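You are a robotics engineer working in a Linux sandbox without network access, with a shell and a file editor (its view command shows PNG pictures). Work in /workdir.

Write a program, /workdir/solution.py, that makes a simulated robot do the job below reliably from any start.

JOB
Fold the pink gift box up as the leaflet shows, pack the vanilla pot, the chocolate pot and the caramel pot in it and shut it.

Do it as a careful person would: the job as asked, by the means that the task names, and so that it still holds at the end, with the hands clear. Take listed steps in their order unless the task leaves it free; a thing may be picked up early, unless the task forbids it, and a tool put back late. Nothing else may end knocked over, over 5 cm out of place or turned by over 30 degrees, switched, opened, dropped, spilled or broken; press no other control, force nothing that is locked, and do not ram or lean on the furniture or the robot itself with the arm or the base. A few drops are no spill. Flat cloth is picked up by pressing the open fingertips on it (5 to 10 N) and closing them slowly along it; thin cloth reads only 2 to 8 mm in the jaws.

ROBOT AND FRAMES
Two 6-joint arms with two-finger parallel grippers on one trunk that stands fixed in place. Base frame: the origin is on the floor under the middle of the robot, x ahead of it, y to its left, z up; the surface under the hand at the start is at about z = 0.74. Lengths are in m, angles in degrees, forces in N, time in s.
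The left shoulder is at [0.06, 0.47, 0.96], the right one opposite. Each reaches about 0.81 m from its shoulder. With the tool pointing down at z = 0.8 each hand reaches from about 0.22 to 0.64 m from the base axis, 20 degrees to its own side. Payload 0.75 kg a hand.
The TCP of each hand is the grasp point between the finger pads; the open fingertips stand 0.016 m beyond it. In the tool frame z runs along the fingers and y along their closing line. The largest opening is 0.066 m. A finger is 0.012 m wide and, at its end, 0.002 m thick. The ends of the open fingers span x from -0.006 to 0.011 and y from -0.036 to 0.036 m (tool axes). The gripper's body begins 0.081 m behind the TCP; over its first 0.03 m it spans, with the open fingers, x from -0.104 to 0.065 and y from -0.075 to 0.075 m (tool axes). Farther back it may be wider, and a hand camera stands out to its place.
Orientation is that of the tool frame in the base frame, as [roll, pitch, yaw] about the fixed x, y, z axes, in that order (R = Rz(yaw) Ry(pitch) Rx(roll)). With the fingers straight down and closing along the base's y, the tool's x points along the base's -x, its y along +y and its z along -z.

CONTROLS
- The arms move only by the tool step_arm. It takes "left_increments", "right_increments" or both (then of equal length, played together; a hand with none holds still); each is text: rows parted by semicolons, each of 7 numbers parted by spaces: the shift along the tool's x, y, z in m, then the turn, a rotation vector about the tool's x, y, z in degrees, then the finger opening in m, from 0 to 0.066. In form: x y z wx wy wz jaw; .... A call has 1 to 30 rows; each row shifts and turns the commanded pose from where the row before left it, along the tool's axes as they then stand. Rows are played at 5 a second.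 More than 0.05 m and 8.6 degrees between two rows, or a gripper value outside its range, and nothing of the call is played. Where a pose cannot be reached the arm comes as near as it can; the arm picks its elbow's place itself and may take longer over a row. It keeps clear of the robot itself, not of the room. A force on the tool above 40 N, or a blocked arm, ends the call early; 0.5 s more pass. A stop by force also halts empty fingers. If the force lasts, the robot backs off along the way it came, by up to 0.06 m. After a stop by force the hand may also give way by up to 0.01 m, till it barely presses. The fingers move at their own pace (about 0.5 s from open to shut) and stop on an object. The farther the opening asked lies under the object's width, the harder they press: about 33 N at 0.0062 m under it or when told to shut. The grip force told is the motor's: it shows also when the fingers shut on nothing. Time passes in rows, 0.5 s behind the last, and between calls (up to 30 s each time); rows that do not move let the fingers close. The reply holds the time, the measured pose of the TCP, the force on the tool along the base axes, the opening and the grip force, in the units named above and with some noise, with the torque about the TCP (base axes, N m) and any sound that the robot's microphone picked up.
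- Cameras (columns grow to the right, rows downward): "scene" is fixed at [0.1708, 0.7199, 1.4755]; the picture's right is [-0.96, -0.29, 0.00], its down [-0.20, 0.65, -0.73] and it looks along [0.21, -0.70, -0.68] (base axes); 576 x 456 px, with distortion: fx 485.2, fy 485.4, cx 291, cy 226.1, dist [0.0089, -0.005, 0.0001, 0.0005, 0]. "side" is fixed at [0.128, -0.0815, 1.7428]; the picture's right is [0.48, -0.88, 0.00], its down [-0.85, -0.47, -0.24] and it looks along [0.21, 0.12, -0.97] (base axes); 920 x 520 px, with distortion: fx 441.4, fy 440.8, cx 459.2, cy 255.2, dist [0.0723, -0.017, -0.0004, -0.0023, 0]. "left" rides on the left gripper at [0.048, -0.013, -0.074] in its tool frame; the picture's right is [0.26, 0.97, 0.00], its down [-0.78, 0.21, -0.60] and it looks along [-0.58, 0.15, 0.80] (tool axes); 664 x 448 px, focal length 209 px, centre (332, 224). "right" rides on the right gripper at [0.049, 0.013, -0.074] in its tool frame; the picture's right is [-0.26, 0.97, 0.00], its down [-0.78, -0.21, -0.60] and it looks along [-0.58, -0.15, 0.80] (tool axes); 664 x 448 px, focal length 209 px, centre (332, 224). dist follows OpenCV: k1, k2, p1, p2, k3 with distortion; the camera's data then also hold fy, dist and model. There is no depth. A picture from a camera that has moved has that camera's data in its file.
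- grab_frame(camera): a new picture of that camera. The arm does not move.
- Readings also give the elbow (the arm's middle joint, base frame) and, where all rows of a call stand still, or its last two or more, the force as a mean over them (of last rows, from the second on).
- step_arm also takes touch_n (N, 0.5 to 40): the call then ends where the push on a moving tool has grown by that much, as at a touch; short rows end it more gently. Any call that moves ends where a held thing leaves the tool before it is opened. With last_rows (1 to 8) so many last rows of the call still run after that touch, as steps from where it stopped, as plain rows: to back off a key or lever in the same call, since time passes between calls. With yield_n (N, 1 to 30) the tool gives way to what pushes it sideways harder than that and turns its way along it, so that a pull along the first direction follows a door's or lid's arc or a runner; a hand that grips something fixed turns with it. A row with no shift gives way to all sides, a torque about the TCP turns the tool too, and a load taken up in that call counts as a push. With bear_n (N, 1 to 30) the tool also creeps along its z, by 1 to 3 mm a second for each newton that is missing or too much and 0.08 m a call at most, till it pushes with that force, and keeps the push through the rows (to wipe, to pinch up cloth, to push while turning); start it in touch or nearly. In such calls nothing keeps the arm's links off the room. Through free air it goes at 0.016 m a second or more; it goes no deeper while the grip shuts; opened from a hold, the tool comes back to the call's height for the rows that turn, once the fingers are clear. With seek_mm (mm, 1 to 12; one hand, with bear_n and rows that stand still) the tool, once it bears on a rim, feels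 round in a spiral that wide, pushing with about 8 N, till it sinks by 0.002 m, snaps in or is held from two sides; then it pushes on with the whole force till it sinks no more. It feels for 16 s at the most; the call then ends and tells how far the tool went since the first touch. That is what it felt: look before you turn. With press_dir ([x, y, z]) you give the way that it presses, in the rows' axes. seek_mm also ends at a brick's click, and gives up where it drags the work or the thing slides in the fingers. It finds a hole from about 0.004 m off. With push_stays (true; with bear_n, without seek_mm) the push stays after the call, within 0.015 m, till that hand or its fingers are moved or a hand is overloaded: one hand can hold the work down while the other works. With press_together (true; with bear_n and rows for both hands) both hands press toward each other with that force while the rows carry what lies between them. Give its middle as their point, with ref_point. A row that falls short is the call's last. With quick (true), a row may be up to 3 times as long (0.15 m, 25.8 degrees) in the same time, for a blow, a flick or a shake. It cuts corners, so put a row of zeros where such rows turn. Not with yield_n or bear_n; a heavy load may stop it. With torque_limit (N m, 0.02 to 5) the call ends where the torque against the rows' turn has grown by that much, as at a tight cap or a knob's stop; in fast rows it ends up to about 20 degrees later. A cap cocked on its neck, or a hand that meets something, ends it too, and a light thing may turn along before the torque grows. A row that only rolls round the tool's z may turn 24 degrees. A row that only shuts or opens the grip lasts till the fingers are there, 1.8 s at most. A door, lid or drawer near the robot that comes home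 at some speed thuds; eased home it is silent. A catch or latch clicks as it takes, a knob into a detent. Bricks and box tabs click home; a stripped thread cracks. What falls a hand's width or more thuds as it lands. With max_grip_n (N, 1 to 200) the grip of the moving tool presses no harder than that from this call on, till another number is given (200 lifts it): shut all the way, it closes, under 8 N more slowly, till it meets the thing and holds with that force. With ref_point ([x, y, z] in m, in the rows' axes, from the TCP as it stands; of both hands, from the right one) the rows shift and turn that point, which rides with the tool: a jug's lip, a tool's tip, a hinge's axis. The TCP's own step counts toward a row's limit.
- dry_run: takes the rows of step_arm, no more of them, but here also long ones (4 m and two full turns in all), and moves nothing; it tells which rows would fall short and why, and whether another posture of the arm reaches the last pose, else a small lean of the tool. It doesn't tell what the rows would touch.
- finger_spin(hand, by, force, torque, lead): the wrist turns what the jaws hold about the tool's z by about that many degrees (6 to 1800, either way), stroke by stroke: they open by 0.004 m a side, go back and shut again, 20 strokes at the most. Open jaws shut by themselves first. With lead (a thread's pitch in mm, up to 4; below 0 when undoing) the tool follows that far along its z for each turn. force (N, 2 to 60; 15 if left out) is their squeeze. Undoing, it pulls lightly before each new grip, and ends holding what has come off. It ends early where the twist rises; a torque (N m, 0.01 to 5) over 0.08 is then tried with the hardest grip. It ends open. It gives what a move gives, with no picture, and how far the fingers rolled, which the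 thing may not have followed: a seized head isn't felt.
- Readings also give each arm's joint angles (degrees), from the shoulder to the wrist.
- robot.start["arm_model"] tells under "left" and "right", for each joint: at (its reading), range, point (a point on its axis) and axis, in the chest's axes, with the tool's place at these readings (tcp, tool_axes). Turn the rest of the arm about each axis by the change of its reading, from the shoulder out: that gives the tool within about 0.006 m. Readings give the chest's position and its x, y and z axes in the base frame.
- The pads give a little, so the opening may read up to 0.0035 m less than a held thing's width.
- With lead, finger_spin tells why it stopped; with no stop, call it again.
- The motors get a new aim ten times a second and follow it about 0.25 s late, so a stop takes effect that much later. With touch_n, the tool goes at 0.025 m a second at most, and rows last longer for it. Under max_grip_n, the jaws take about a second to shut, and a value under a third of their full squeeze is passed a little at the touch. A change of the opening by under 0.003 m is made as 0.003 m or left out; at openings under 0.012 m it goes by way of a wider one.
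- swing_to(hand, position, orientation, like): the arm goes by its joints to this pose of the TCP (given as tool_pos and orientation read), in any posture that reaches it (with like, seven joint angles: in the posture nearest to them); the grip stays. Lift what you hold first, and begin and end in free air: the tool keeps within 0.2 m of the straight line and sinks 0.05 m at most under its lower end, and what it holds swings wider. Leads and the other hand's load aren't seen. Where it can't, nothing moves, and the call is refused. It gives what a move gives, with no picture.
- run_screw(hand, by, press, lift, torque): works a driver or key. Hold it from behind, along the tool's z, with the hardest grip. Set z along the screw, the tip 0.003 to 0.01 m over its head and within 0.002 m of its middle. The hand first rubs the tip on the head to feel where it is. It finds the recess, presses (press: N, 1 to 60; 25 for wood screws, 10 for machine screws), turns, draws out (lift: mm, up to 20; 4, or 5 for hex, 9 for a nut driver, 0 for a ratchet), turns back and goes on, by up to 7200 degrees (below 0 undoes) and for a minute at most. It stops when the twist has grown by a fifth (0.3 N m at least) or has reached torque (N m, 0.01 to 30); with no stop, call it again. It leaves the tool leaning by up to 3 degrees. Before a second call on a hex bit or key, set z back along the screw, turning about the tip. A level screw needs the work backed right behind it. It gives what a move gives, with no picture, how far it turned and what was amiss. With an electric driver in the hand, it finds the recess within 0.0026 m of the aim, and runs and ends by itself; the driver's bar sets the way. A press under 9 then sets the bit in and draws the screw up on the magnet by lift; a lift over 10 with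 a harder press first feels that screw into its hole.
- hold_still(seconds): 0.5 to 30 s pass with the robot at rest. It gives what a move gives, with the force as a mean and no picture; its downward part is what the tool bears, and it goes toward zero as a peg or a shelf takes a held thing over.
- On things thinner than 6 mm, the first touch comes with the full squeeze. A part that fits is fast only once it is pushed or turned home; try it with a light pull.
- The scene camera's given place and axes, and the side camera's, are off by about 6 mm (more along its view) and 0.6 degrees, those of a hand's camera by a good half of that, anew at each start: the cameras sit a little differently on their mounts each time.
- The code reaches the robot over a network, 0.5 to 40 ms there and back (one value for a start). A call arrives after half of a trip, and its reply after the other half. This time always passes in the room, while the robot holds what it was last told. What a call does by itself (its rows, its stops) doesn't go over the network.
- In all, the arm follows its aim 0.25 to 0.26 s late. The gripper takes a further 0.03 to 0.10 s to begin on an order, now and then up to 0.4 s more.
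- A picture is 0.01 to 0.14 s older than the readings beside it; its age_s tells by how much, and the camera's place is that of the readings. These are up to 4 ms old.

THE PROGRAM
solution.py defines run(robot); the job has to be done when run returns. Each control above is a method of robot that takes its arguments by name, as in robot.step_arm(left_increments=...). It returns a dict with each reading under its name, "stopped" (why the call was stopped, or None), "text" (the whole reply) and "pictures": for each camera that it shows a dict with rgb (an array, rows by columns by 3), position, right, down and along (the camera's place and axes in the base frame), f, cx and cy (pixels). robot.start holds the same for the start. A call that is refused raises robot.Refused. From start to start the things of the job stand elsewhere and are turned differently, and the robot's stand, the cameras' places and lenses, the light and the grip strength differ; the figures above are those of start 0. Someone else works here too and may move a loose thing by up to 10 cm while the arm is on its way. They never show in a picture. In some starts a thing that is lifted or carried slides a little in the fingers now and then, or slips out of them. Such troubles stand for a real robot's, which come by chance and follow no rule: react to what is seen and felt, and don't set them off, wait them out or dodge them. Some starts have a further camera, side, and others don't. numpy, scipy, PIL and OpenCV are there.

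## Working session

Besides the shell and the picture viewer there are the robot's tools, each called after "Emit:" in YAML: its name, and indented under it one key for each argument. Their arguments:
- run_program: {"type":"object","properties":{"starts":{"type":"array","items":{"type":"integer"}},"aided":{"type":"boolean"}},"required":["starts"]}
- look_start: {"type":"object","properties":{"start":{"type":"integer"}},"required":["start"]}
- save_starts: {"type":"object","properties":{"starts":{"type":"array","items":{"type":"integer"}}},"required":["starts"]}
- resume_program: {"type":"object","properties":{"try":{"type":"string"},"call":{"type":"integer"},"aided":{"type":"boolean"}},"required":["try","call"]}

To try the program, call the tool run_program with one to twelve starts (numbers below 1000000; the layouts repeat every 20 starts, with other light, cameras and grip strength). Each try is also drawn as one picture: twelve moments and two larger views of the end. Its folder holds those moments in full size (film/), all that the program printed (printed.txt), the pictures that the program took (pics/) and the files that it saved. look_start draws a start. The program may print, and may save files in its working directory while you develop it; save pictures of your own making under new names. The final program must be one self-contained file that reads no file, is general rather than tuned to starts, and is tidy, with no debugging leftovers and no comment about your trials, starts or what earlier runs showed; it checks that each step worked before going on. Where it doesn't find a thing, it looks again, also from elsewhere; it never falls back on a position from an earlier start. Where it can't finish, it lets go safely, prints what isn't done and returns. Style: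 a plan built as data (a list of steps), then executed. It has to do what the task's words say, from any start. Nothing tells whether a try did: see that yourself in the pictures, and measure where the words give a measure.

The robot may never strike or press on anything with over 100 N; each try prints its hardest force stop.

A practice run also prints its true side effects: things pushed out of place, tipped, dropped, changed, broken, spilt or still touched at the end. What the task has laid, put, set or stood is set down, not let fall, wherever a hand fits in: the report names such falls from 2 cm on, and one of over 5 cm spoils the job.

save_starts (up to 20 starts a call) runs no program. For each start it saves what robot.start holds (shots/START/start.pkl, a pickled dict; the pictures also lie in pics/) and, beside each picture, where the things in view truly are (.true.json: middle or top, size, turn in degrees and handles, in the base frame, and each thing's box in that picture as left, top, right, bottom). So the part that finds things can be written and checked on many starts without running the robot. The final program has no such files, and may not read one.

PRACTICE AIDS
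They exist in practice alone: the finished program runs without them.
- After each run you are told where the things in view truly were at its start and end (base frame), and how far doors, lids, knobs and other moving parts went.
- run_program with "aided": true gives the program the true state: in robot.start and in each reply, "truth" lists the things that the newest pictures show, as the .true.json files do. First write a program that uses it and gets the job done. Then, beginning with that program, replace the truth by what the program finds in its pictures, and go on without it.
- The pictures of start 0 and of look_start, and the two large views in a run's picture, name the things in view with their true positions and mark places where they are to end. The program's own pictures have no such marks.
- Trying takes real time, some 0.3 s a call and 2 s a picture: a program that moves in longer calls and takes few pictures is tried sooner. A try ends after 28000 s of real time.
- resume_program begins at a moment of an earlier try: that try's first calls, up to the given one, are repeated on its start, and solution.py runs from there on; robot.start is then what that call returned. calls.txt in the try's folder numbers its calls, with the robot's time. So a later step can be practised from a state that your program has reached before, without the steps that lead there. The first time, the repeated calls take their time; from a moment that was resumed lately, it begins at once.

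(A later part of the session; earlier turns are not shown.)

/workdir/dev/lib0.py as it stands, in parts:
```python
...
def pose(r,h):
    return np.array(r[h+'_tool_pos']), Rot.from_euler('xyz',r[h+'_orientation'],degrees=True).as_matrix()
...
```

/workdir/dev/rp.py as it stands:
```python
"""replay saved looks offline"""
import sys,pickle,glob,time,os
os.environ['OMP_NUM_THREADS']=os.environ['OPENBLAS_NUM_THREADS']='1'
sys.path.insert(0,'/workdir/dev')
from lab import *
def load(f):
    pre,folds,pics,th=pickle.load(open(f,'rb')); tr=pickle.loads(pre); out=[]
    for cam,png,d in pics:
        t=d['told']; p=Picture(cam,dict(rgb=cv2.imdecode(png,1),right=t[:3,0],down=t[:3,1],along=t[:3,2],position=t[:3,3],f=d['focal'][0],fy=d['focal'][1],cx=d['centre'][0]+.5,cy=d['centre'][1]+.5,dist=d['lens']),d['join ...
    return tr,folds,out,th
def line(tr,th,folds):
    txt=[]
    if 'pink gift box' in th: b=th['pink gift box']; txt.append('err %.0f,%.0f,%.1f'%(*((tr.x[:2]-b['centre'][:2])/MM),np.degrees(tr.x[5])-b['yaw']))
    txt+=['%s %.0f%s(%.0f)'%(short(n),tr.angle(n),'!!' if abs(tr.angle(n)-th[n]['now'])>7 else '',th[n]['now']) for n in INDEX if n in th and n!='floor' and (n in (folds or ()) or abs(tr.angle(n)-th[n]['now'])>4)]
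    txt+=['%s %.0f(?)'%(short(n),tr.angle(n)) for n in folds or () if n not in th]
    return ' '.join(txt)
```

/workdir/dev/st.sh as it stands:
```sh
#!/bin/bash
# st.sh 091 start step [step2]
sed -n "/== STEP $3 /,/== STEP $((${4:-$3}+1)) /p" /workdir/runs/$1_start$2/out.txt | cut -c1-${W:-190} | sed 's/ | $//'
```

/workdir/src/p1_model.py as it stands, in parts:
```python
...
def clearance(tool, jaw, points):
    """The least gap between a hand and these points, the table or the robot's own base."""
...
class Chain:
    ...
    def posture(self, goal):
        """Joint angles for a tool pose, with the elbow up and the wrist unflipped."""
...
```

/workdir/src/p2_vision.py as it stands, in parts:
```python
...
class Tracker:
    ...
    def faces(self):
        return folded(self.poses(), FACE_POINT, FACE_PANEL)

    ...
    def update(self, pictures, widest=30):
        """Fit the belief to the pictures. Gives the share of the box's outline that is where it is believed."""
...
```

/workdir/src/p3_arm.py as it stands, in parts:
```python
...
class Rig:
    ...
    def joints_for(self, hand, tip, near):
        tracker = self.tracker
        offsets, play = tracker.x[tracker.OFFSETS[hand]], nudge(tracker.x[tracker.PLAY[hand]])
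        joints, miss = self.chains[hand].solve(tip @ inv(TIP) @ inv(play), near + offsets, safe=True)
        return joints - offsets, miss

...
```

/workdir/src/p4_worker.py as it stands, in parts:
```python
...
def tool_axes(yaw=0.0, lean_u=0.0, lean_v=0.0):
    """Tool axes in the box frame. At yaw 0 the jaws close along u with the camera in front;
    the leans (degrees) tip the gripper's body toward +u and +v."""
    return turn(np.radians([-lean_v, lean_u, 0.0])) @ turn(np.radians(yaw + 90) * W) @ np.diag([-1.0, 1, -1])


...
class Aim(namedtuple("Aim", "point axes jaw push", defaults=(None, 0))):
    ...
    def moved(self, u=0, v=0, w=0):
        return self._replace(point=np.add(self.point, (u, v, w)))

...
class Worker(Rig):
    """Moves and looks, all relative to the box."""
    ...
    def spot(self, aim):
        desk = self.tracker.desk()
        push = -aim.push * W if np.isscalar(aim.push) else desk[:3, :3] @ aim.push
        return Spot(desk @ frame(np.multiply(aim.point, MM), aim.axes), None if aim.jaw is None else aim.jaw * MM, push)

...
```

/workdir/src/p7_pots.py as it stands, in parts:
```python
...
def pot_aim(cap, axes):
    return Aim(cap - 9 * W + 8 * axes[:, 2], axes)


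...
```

```bash
cd /workdir; W=200 dev/st.sh 094 8 25 27 | head -90
```

```text
== STEP 25 put the wings inside the end walls @ 401 42:44
402 enter_wings:82 l -148,154,152 e-2.4,2.0,-0.8 j65.6/0
403 look enter_wings:82 l 50/55 err 3,0,-0.1 rt 92(86) ri 88(93)
404 enter_wings:83 l -98,154,101 e3.5,0.1,0.2 j41.6/0
405 enter_wings:85 l -98,39,107 e-1.9,0.7,-1.5 j41.9/0 | box 343,68,741 -88 t0 car 346,6,763 t0 cho 345,58,763 t0 L=-4 van 342,110,763 t0
406 enter_wings:87 r 161,29,161 e0.5,4.7,-1.4 j65.9/0
407 look enter_wings:87 r 176/207 err 5,1,-0.8 rt 92(86)
408 enter_wings:89 r 122,19,121 e1.5,0.5,1.3 j0.0/24
409 enter_wings:93 l -90,26,113 e-1.3,0.2,-0.6 j41.9/0 r 95,8,118 e0.9,1.2,-1.7 j0.0/24 | box 341,69,741 -87 t0 lw=97 L=-1 rw=93 van 339,110,763 t0
410 enter_wings:93 l -90,14,111 e-0.5,0.6,0.8 j41.9/0 r 95,-4,108 e1.0,0.9,0.4 j0.0/24 | cho 342,59,763 t0 L=9
411 enter_wings:93 l -90,-1,104 e0.1,0.1,0.8 j41.9/1 r 95,-15,92 e0.1,-0.6,-2.2 j0.0/24 | rw=96
412 enter_wings:93 l -94,-9,91 e2.0,0.2,1.3 j41.9/0 r 103,-22,74 e-0.9,-1.7,0.5 j0.0/24 | box 339,69,741 -86 t0 lw=87 rw=87
413 enter_wings:96 r 143,-20,147 e-1.7,0.9,3.6 j65.9/0 | L=39
415 look enter_wings:98 r 148/152 s 151/160 err 4,0,-0.7 L 41(39) lw 88(87) rt 92(86) rw 88(87)
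== STEP 26 put the tuck flap inside the front wall @ 415 43:33
416 enter_tuck:118 r 32,-10,162 e-0.8,-1.0,1.2 j65.9/0 | F=90 L=41
417 look enter_tuck:118 r 112/116 err 2,0,-0.2 rt 92(86)
418 enter_tuck:120 r 25,-20,118 e-2.1,-1.0,1.1 j65.9/0
419 enter_tuck:122 r 22,-24,104 e1.4,1.5,0.7 j55.0/1 | box 336,69,741 -87 t0 car 340,7,763 t0 cho 338,58,763 t0 L=45 T=75 van 335,110,763 t0
420 enter_tuck:123 l -131,8,147 e-0.1,0.3,-1.2 j57.6/0
421 enter_tuck:123 l -322,-10,160 e-0.2,-3.5,-1.1 j65.6/0
422 enter_tuck:126 r 22,-21,100 e-1.2,-2.3,3.4 j48.0/1 | T=85
423 enter_tuck:126 r 22,-18,97 e-1.7,-2.0,1.0 j41.6/0 | L=47 T=104
424 enter_tuck:126 r 22,-14,96 e-1.9,-2.9,1.1 j33.9/2 | T=119
425 enter_tuck:126 r 22,-18,89 e-1.9,-1.8,0.8 j33.9/1 | L=54 T=121
426 enter_tuck:126 r 22,-22,79 e-1.9,-0.5,0.7 j34.2/2 | L=62
427 enter_tuck:126 r 22,-25,69 e-0.4,0.9,2.7 j35.2/2 | box 338,69,741 -87 t0 L=68
428 enter_tuck:126 r 22,-25,69 e-0.3,-0.3,-0.8 j35.2/2 | L=71 T=118
429 enter_tuck:128 r 21,-40,65 e5.1,12.0,1.2 j65.0/0 | box 332,66,741 -87 t0 car 336,3,763 t0 cho 334,55,763 t0 F=86 L=64 T=101 van 332,107,763 t0
430 enter_tuck:129 r 21,-43,57 e2.6,10.7,6.4 j65.3/0 | box 326,67,741 -87 t0 car 331,5,763 t0 cho 329,56,763 t0 L=67 van 327,108,763 t0
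431 enter_tuck:130 r 36,-52,130 e-0.6,-6.0,-7.7 j65.6/0 | box 320,63,741 -87 t0 car 324,1,763 t0 cho 322,53,763 t0 F=88 L=63 T=103 van 321,105,763 t0
434 look enter_tuck:130 r 145/157 s 158/174 l 71/71 err 1,2,-0.4 L 64(63) T 103(103) rt 92(86) ri 88(93)
>>   put the tuck flap inside the front wall: not folded far enough: lid
435 enter_wings:80 r 214,-21,180 e-0.5,-6.2,-6.0 j65.6/0
437 enter_wings:80 r 214,-21,180 e-1.1,-3.5,-2.7 j65.6/0
438 enter_wings:82 l -148,154,152 e0.7,-1.6,-0.6 j65.6/0
439 look enter_wings:82 l 38/40 err 3,1,-0.4 rt 92(86) ri 88(93)
440 enter_wings:83 l -98,154,101 e0.6,0.6,-0.4 j41.6/0
441 enter_wings:85 l -98,39,107 e0.3,1.6,-0.9 j41.6/0
442 enter_wings:87 r 161,29,161 e0.8,1.4,-5.3 j65.6/0
445 look enter_wings:87 r 105/183 l 71/93 s 82/114 err 2,1,-0.4 L 14!!(63) rt 92(86)
446 enter_wings:89 r 122,19,121 e-1.7,-3.6,-0.3 j0.0/26
447 enter_wings:93 l -90,26,113 e0.3,-0.9,-1.2 j41.6/0 r 95,8,118 e-0.6,-1.5,-0.2 j0.0/26
448 enter_wings:93 l -90,14,111 e0.4,0.8,1.9 j41.6/0 r 95,-4,108 e-0.1,-0.2,-0.8 j0.0/26
449 enter_wings:93 l -90,-1,104 e0.8,-0.1,0.7 j41.6/0 r 95,-15,92 e0.6,0.6,1.8 j0.0/25
450 enter_wings:93 l -94,-9,91 e0.8,-0.9,-0.8 j41.6/0 r 103,-22,74 e0.0,0.4,-1.7 j0.0/26 | L=69
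451 enter_wings:96 r 143,-20,147 e-0.4,1.8,0.5 j65.9/0
453 look enter_wings:98 r 111/122 s 79/130 err 3,1,-0.4 L 70(69) lw 91(88) rt 92(86) rw 100!!(88)
454 enter_tuck:118 r 32,-19,156 e-1.1,0.2,0.9 j65.9/0
455 look enter_tuck:118 r 112/124 err 2,1,-0.5 rt 92(86) rw 100!!(88)
456 enter_tuck:120 r 25,-18,112 e-1.1,-0.3,1.1 j65.9/0
457 enter_tuck:122 r 22,-17,97 e-0.4,-1.1,-0.3 j41.0/0
458 enter_tuck:123 l -134,-4,145 e-1.0,0.6,-1.3 j57.6/0
459 enter_tuck:123 l -326,2,160 e-0.9,-2.0,-0.9 j65.6/0
460 enter_tuck:126 r 22,-21,100 e0.7,0.4,1.6 j47.0/0
461 enter_tuck:126 r 22,-18,97 e0.5,-0.5,-1.1 j42.6/0
462 enter_tuck:126 r 22,-14,96 e-0.1,0.3,0.1 j35.8/0
463 enter_tuck:126 r 22,-18,89 e1.1,2.6,2.8 j35.5/0
464 enter_tuck:126 r 22,-22,79 e-0.3,1.9,0.8 j35.5/0 | L=78 T=99
465 enter_tuck:126 r 22,-25,69 e0.2,-0.3,-1.7 j35.5/0 | lw=89 L=88 T=92
466 enter_tuck:126 r 22,-25,69 e0.7,-2.2,-1.7 j35.8/0
467 enter_tuck:128 r 21,-40,65 e0.6,-1.5,-2.3 j65.6/0 | rw=89
468 enter_tuck:129 r 21,-43,57 e-3.1,0.7,2.0 j65.6/0
469 enter_tuck:130 r 30,-62,125 e-0.9,-0.4,0.6 j65.6/0
471 look enter_tuck:130 r 135/162 s 201/252 err 2,1,0.5 L 88(89) T 102!!(91) rt 92(86) ri 88(93) rw 100!!(89)
== STEP 27 press the lid shut @ 471 47:42
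472 press_lid:136 r 15,-36,108 e1.0,2.1,-1.2 j0.0/23
473 press_lid:138 r 15,-36,60 e1.3,-1.1,-0.2 j0.0/23 F-1,1,3
474 press_lid:139 r 15,-36,57 e2.9,-1.9,-4.2 j0.0/24 F-0,1,8 | L=91 T=88
475 press_lid:140 r 31,-42,132 e-0.6,-2.6,-1.2 j16.0/0
476 press_lid:142 r 213,-20,180 e0.2,-1.1,0.4 j65.9/0
480 look press_lid:144 l 63/65 r 86/93 s 158/230 err 3,1,-0.5 L 88(91) T 88(89) rt 92(86) ri 88(93) rw 100!!(89)
== END @ 480 48:18
```

```bash
cd /workdir/dev; cat fk.py | head -60; cat > reach1.py <<'E'
from lab import *
states=pickle.load(open('/workdir/runs/094_start13/states.pkl','rb')); st,th,k=pickle.loads(states[294])
job=Worker.__new__(Worker); job.__dict__.update(st); tr=job.tracker
tr.pots={}
for x,y in ((.346,.06),(.36,.075),(.33,.075),(.36,.045)):
  tr.x[[0,1,5]]=x,y,-np.pi/2
  for u,lean in ((-51,28),(-59,28),(-59,32),(-59,36),(0,18),(59,8)):
    out=[]
    for h in (0,75,85):
        a=pot_aim(np.array([u,1,44.5]),tool_axes(90,lean)).moved(w=h); pose=job.spot(a).pose
        q,m=job.joints_for(RIGHT,pose,job.chains[RIGHT].posture(pose@inv(TIP)))
        out.append('miss %.1f q3 %.0f q5 %.0f clr %.0f'%(m/MM,np.degrees(q[2]),np.degrees(q[4]),clearance(pose@inv(TIP),.056,tr.faces())/MM))
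    print(x,y,u,lean,' | '.join(out))
E
python3 reach1.py
```

```text
"""kinematic dry run of the plan: Python errors, reach, clearances"""
from rp import *
import lab,p7_pots,p5_skills,p6_ends
lab.OUT[0]=sys.stdout
st=pickle.load(open('/workdir/runs/090_start2/states.pkl','rb'))
class Fk(Worker):
    n=0; rows=0
    def play(s,paths,free=False,**kw):
        s.n+=1; N=max(map(len,paths.values())); s.rows+=N; worst=(1,0); gap={h:1 for h in paths}; txt=[]
        for i in range(N):
            for h,p in paths.items():
                q,j,f=p[min(i,len(p)-1)]; a=s.arms[h]; a.joints=a.aim=q; a.jaw=j; a.push=f; a.width=max(j,s.thick)
            T={h:s.tracker.tool(h,s.arms[h].joints) for h in HANDS}
            for h in paths:
                o=OTHER[h]; pts=apply(T[o],np.vstack([(p[:,None]+p).reshape(-1,3)/2 for p in hand_parts(s.arms[o].width)]))
                z=T[h].copy(); z[2,3]+=1; worst=min(worst,(clearance(z,s.arms[h].width,pts+(0,0,1)),i))
                if not s.engaged[h]: gap[h]=min(gap[h],clearance(T[h],s.arms[h].width,s.tracker.faces()))
        for h in paths:
            Q=np.degrees([p[0] for p in paths[h]])
            if Q[:,4].min()<10: txt.append(h[0]+' q5=%.0f'%Q[:,4].min())
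            if Q[:,2].min()<26: txt.append(h[0]+' q3=%.0f'%Q[:,2].min())
            if np.abs(Q[:,[3,5]]).max()>168: txt.append(h[0]+' q46=%.0f'%np.abs(Q[:,[3,5]]).max())
            if gap[h]<.005: txt.append(h[0]+' gap=%.0f'%(gap[h]/MM))
        if worst[0]<.012: txt.append('hands/base %.0f'%(worst[0]/MM))
        if txt: print('  ',caller(),N,*txt)
    thick=.001
    def straight_path(s,*a,**k):
        path,miss=Worker.straight_path(s,*a,**k)
        if miss>.001: print('   MISS %.1f'%(miss/MM),caller())
        return path,miss
    def wait(s,t): s.n+=1
    def anchor(s,h): print('   anchor',caller())
    def squeeze(s,h,j,**k): s.arms[h].jaw=j*MM; s.arms[h].width=.06
    def width(s,h):
        c=caller()
        if c.startswith('pry'): return 58
        if c.startswith('roll_over'): return 6
        if c.startswith(('pick','pack')) and s.engaged[h]=='pot': return 48
        return s.arms[h].width/MM
    def look(s,*c,folds=()):
        s.n+=len(c)
        for n in folds: s.tracker.expect(n,folds[n],2)
def fake(call,first,last,shift=(0,0,0),pots=None,verbose=True):
    d,th,k=pickle.loads(st[call]); job=Fk.__new__(Fk); job.__dict__.update(d); job.tracker.loose=BROAD.copy(); job.tracker.x[:2]=np.add(FOLDING_PLACE,np.multiply(shift[:2],MM)); job.tracker.x[5]=np.radians(-90+shift[2])
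    if pots: job.tracker.pots={n:np.r_[p,CAP_HEIGHTS[0]] for n,p in zip(POTS,pots)}
    p7_pots.sight_pot=lambda job,n:True; p7_pots.cap_near=lambda job,pic,place,r:place
    sd=p6_ends.__dict__.setdefault('_rs',p6_ends.press_strip)
    def rs(job,*a): sd(job,*a); job.clicks+=1
    p6_ends.press_strip=rs
    for i in range(first,last+1):
        step=PLAN[i]; print('STEP',i,step.text,job.n,job.rows)
        try: step.action(job,*step.arguments)
        except Trouble as e: print('   TROUBLE',e,[f.name+':%d'%f.lineno for f in traceback.extract_tb(e.__traceback__)][1:3])
    print('end',job.n,job.rows); return job
if __name__=='__main__':
    fake(6,int(sys.argv[1]),int(sys.argv[2]),tuple(map(float,sys.argv[3:6])) or (0,0,0))
0.346 0.06 -51 28 miss 0.0 q3 54 q5 46 clr 4 | miss 0.0 q3 51 q5 55 clr 35 | miss 0.0 q3 51 q5 56 clr 41
0.346 0.06 -59 28 miss 0.0 q3 50 q5 48 clr 4 | miss 0.0 q3 47 q5 56 clr 35 | miss 0.0 q3 46 q5 58 clr 41
0.346 0.06 -59 32 miss 0.0 q3 56 q5 42 clr 3 | miss 0.0 q3 54 q5 50 clr 37 | miss 0.0 q3 53 q5 51 clr 41
0.346 0.06 -59 36 miss 0.0 q3 61 q5 36 clr 1 | miss 0.0 q3 60 q5 44 clr 34 | miss 0.0 q3 59 q5 45 clr 39
0.346 0.06 0 18 miss 0.0 q3 61 q5 52 clr 5 | miss 0.0 q3 58 q5 61 clr 37 | miss 0.0 q3 57 q5 63 clr 42
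0.346 0.06 59 8 miss 0.0 q3 69 q5 57 clr 6 | miss 0.0 q3 66 q5 67 clr 39 | miss 0.0 q3 65 q5 68 clr 44
0.36 0.075 -51 28 miss 0.0 q3 42 q5 52 clr 4 | miss 0.0 q3 38 q5 61 clr 35 | miss 0.0 q3 37 q5 62 clr 41
0.36 0.075 -59 28 miss 0.0 q3 37 q5 54 clr 4 | miss 0.0 q3 32 q5 64 clr 35 | miss 0.0 q3 31 q5 65 clr 41
0.36 0.075 -59 32 miss 0.0 q3 45 q5 47 clr 3 | miss 0.0 q3 42 q5 55 clr 37 | miss 0.0 q3 41 q5 57 clr 41
0.36 0.075 -59 36 miss 0.0 q3 51 q5 41 clr 1 | miss 0.0 q3 49 q5 49 clr 34 | miss 0.0 q3 49 q5 50 clr 39
0.36 0.075 0 18 miss 0.0 q3 51 q5 57 clr 5 | miss 0.0 q3 47 q5 66 clr 37 | miss 0.0 q3 46 q5 68 clr 42
0.36 0.075 59 8 miss 0.0 q3 61 q5 61 clr 6 | miss 0.0 q3 57 q5 71 clr 39 | miss 0.0 q3 56 q5 72 clr 44
0.33 0.075 -51 28 miss 0.0 q3 51 q5 47 clr 4 | miss 0.0 q3 48 q5 55 clr 35 | miss 0.0 q3 48 q5 57 clr 41
0.33 0.075 -59 28 miss 0.0 q3 47 q5 49 clr 4 | miss 0.0 q3 44 q5 57 clr 35 | miss 0.0 q3 43 q5 59 clr 41
0.33 0.075 -59 32 miss 0.0 q3 54 q5 42 clr 3 | miss 0.0 q3 51 q5 50 clr 37 | miss 0.0 q3 51 q5 51 clr 41
0.33 0.075 -59 36 miss 0.0 q3 59 q5 36 clr 1 | miss 0.0 q3 57 q5 44 clr 34 | miss 0.0 q3 57 q5 45 clr 39
0.33 0.075 0 18 miss 0.0 q3 59 q5 53 clr 5 | miss 0.0 q3 55 q5 62 clr 37 | miss 0.0 q3 55 q5 63 clr 42
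0.33 0.075 59 8 miss 0.0 q3 67 q5 58 clr 6 | miss 0.0 q3 64 q5 67 clr 39 | miss 0.0 q3 63 q5 69 clr 44
0.36 0.045 -51 28 miss 0.0 q3 57 q5 45 clr 4 | miss 0.0 q3 54 q5 54 clr 35 | miss 0.0 q3 53 q5 55 clr 41
0.36 0.045 -59 28 miss 0.0 q3 53 q5 47 clr 4 | miss 0.0 q3 51 q5 55 clr 35 | miss 0.0 q3 50 q5 57 clr 41
0.36 0.045 -59 32 miss 0.0 q3 59 q5 41 clr 3 | miss 0.0 q3 57 q5 49 clr 37 | miss 0.0 q3 56 q5 50 clr 41
0.36 0.045 -59 36 miss 0.0 q3 63 q5 36 clr 1 | miss 0.0 q3 62 q5 44 clr 34 | miss 0.0 q3 61 q5 45 clr 39
0.36 0.045 0 18 miss 0.0 q3 63 q5 51 clr 5 | miss 0.0 q3 60 q5 61 clr 37 | miss 0.0 q3 59 q5 62 clr 42
0.36 0.045 59 8 miss 0.0 q3 71 q5 56 clr 6 | miss 0.0 q3 68 q5 66 clr 39 | miss 0.0 q3 67 q5 67 clr 44
```

```bash
cd /workdir; W=170 dev/st.sh 094 11 18 | grep -v let_go | sed -n 1,75p; W=170 dev/st.sh 094 14 17 | head -22
```

```text
== STEP 18 lock the left end wall @ 312 35:23
313 roll_over:86 l -195,-8,122 e1.2,0.4,1.6 j0.0/16
314 roll_over:89 l -195,-8,72 e-2.7,0.8,1.3 j0.0/16
315 roll_over:89 l -130,-8,90 e-1.8,-3.4,-1.9 j0.0/16 | li=29 lo=63
316 roll_over:89 l -112,-8,71 e0.3,0.6,0.0 j45.0/0 | lbe=89 lfe=88 li=46 lo=77 lt=9
317 roll_over:89 l -93,-8,53 e-0.9,-0.7,-1.4 j46.4/0 | li=75 lo=86 lt=13
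318 roll_over:89 l -88,-8,41 e-0.8,-3.3,-1.5 j38.4/0 | li=109 lo=90 lt=10
319 roll_over:90 l -102,-8,38 e1.8,-0.9,-0.6 j11.6/11 | lfe=90 li=139 lt=21
320 roll_over:91 l -104,-8,38 e0.3,-1.2,0.7 j5.1/22 | li=129 lt=50
321 lock_end:129 r 103,-22,70 e0.4,1.4,2.6 j21.3/0 | box 334,79,742 -95 t0 li=127 lt=53
322 lock_end:129 r 104,-0,158 e0.5,1.6,0.1 j0.0/17
323 lock_end:129 r 104,-0,71 e-0.3,1.2,2.4 j0.0/17
324 lock_end:129 r 104,-0,58 e2.0,-0.4,-1.7 j0.0/16 F-3,1,17
325 press_strip:107 l -104,0,38 e-3.2,-2.4,-1.4 j5.1/24 F3,-3,8 | box 336,78,741 -96 t0
326 press_strip:108 l -99,11,55 e-7.8,3.0,-3.2 j57.2/0 F2,-0,2 | box 336,80,745 -96 t2
327 press_strip:110 l -99,11,48 e-8.8,4.8,-4.4 j57.4/1 F4,5,7 | box 336,80,741 -97 t0
328 press_strip:113 l -100,11,47 e-7.7,4.7,-3.3 j57.4/1 F2,2,12
329 press_strip:114 l -100,11,46 e-7.5,4.7,-2.4 j57.4/1 F2,4,14
330 press_strip:114 l -100,11,46 e-7.5,4.8,-2.5 j57.4/1 F1,4,22
331 press_strip:114 l -100,11,46 e-7.3,4.3,-2.7 j57.8/2 F-3,3,29
332 press_strip:114 l -100,11,46 e-7.3,4.2,-2.9 j58.0/2 F2,4,30
333 press_strip:114 l -100,11,46 e-7.3,4.4,-3.2 j58.3/3 F-2,3,36 | li=124 lt=56
334 press_strip:113 l -101,11,47 e-6.4,4.2,-3.4 j58.1/3 F8,7,6 | li=126 lt=54
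335 press_strip:114 l -101,11,46 e-6.3,4.2,-2.5 j58.1/3 F3,4,15
336 press_strip:114 l -101,11,46 e-6.1,4.4,-2.8 j58.1/3 F5,7,27 | lt=55
337 press_strip:114 l -101,11,46 e-6.1,4.4,-2.9 j58.1/2 F4,6,30
338 press_strip:114 l -101,11,46 e-6.1,4.4,-2.9 j58.3/3 F-1,3,31 | li=124
339 press_strip:114 l -101,11,46 e-6.1,4.4,-2.9 j58.3/3 F2,5,30
340 press_strip:113 l -99,11,47 e-8.6,4.3,-3.8 j58.1/3 F1,3,3 | li=126 lt=53
341 press_strip:114 l -99,11,46 e-8.4,4.4,-3.1 j58.3/3 F2,4,19
342 press_strip:114 l -99,11,46 e-8.4,4.4,-3.2 j58.3/3 F1,4,26 | li=125 lt=55
343 press_strip:114 l -99,11,46 e-8.8,4.5,-3.4 j58.3/3 F-4,1,31
344 press_strip:114 l -99,11,46 e-8.7,4.5,-3.4 j58.3/3 F-1,3,33
345 press_strip:115 l -107,15,68 e1.8,-3.1,-3.7 j57.2/0 | box 335,82,751 -97 t6
>>   lock the left end wall: the tab has not clicked
352 look carry_out:61 l 39/40 r 97/101 s 147/159 err -5,1,-0.2 L -38(-40) lfe 87(87) lbe 91(90) lo 50(51) lt 39!!(30) li 67!!(74) lw 18(17)
353 clamp_end:31 r 103,-0,95 e-1.8,-0.6,0.6 j65.9/0
354 look clamp_end:31 r 98/109 err -5,2,0.4
355 clamp_end:33 r 103,-0,20 e0.1,0.5,1.3 j29.8/0
356 clamp_end:34 r 103,-0,3 e0.7,-1.3,0.1 j11.6/0 F4,0,10
357 clamp_end:35 r 103,-0,2 e-0.5,-1.2,1.3 j5.3/23 F9,-2,23
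358 roll_over:86 l -144,-8,107 e-2.3,0.3,-4.2 j60.0/0 | lo=50
359 roll_over:89 l -144,-8,57 e0.9,1.2,1.5 j60.0/0
360 roll_over:89 l -92,-8,60 e-0.6,-1.0,-1.4 j54.1/1 | lfe=89 lo=82
361 roll_over:89 l -88,-8,41 e-0.2,0.1,-0.6 j38.4/0 | li=85 lo=90 lt=34
362 roll_over:90 l -102,-8,38 e-0.5,2.6,0.7 j7.6/2 | box 333,82,742 -99 t0 li=129 lt=45
363 roll_over:91 l -104,-8,38 e-0.2,0.5,-0.3 j4.9/23 | li=127 lt=53
364 lock_end:129 r 102,-22,70 e0.1,0.0,0.4 j21.3/0 | box 330,82,742 -98 t0
365 lock_end:129 r 104,-0,158 e-0.8,-0.3,-0.0 j0.0/17
366 lock_end:129 r 104,-0,71 e0.3,1.6,-1.8 j0.0/17
367 lock_end:129 r 104,-0,58 e-0.3,-1.0,0.1 j0.0/17 F0,0,18
368 press_strip:107 l -104,0,38 e0.0,-3.3,-0.6 j5.1/23 F5,-1,6 | box 333,81,741 -99 t0
369 press_strip:108 l -99,11,55 e-0.9,-1.3,-2.9 j57.0/0 F1,-2,1 | box 331,83,744 -98 t1
370 press_strip:110 l -99,11,48 e-1.2,-1.3,-2.4 j57.8/1 F4,3,7 | box 331,83,741 -98 t0 li=125 lt=54
371 press_strip:113 l -100,11,47 e0.1,-1.5,-2.9 j58.0/2 F5,2,9 | li=101 lt=79
372 TEXT ['heard: click']
372 press_strip:114 l -100,11,46 e1.1,-1.9,-3.2 j58.5/4 F3,5,12 | li=91 lt=90
373 press_strip:115 l -99,9,68 e0.8,-0.3,-1.4 j56.8/0
374 lock_end:140 l -81,-20,128 e1.4,-2.2,0.2 j65.9/0
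376 look lock_end:140 l 153/188 s 208/209 err -5,0,-0.3
== STEP 19 slide the box to the pots @ 376 40:24
== STEP 17 raise the left end wall @ 254 30:21
255 clamp_end:31 r 103,-0,95 e1.4,0.7,-1.8 j65.9/0
256 look clamp_end:31 r 89/100 err -1,1,1.1 lbe 90(84) ri 88(84)
257 clamp_end:33 r 103,-0,20 e2.3,0.3,-0.6 j29.9/0
258 clamp_end:34 r 103,-0,3 e0.5,-0.6,0.0 j11.9/0 F4,-2,11
259 clamp_end:35 r 103,-0,2 e0.0,-0.4,1.4 j5.2/33 F5,-3,23
260 TEXT ['stopped in row 1 (left hand): the force on the tool passed its limit at 40 N (the readings are from after the stop); the commanded']
262 raise_end:57 l -159,7,69 e19.4,-3.0,-66.2 j11.7/0 | lw=16
>>   raise the left end wall: stopped in row 1 (left hand): the force on the tool passed its limit at 40 N (the readings are from after the stop); the commanded pose is n
263 let_go:45 l -326,-42,161 e-0.9,0.8,-0.9 j65.7/0 | L=-40
264 let_go:45 r 103,-21,72 e0.0,1.9,2.1 j21.2/0 | rt=95
265 let_go:45 r 214,-24,181 e0.5,2.4,1.8 j65.6/0
268 look carry_out:61 l 101/103 r 81/86 s 98/101 err -1,2,-0.2 L -38(-40) lfe 92(90) lbe 86(84) lo 2(0) li 20(24) lw 17(17)
269 clamp_end:31 r 103,-0,95 e-1.7,-1.0,0.4 j65.6/0
270 look clamp_end:31 r 99/106 err -1,1,0.3
271 clamp_end:33 r 103,-0,20 e0.8,0.0,-1.0 j29.6/0
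272 clamp_end:34 r 103,-0,3 e1.0,-0.0,0.1 j11.6/0 F2,-0,9
273 clamp_end:35 r 103,-0,2 e0.7,0.1,1.4 j5.2/32 F1,-1,21
274 raise_end:57 l -217,-8,114 e-1.5,-1.6,-3.1 j65.7/0
275 look raise_end:57 l 118/124 err -1,2,-0.2
276 raise_end:58 l -217,-8,29 e-0.4,-0.5,0.2 j29.7/0
277 raise_end:59 l -217,-8,14 e-0.7,-0.8,-0.3 j29.7/0
```

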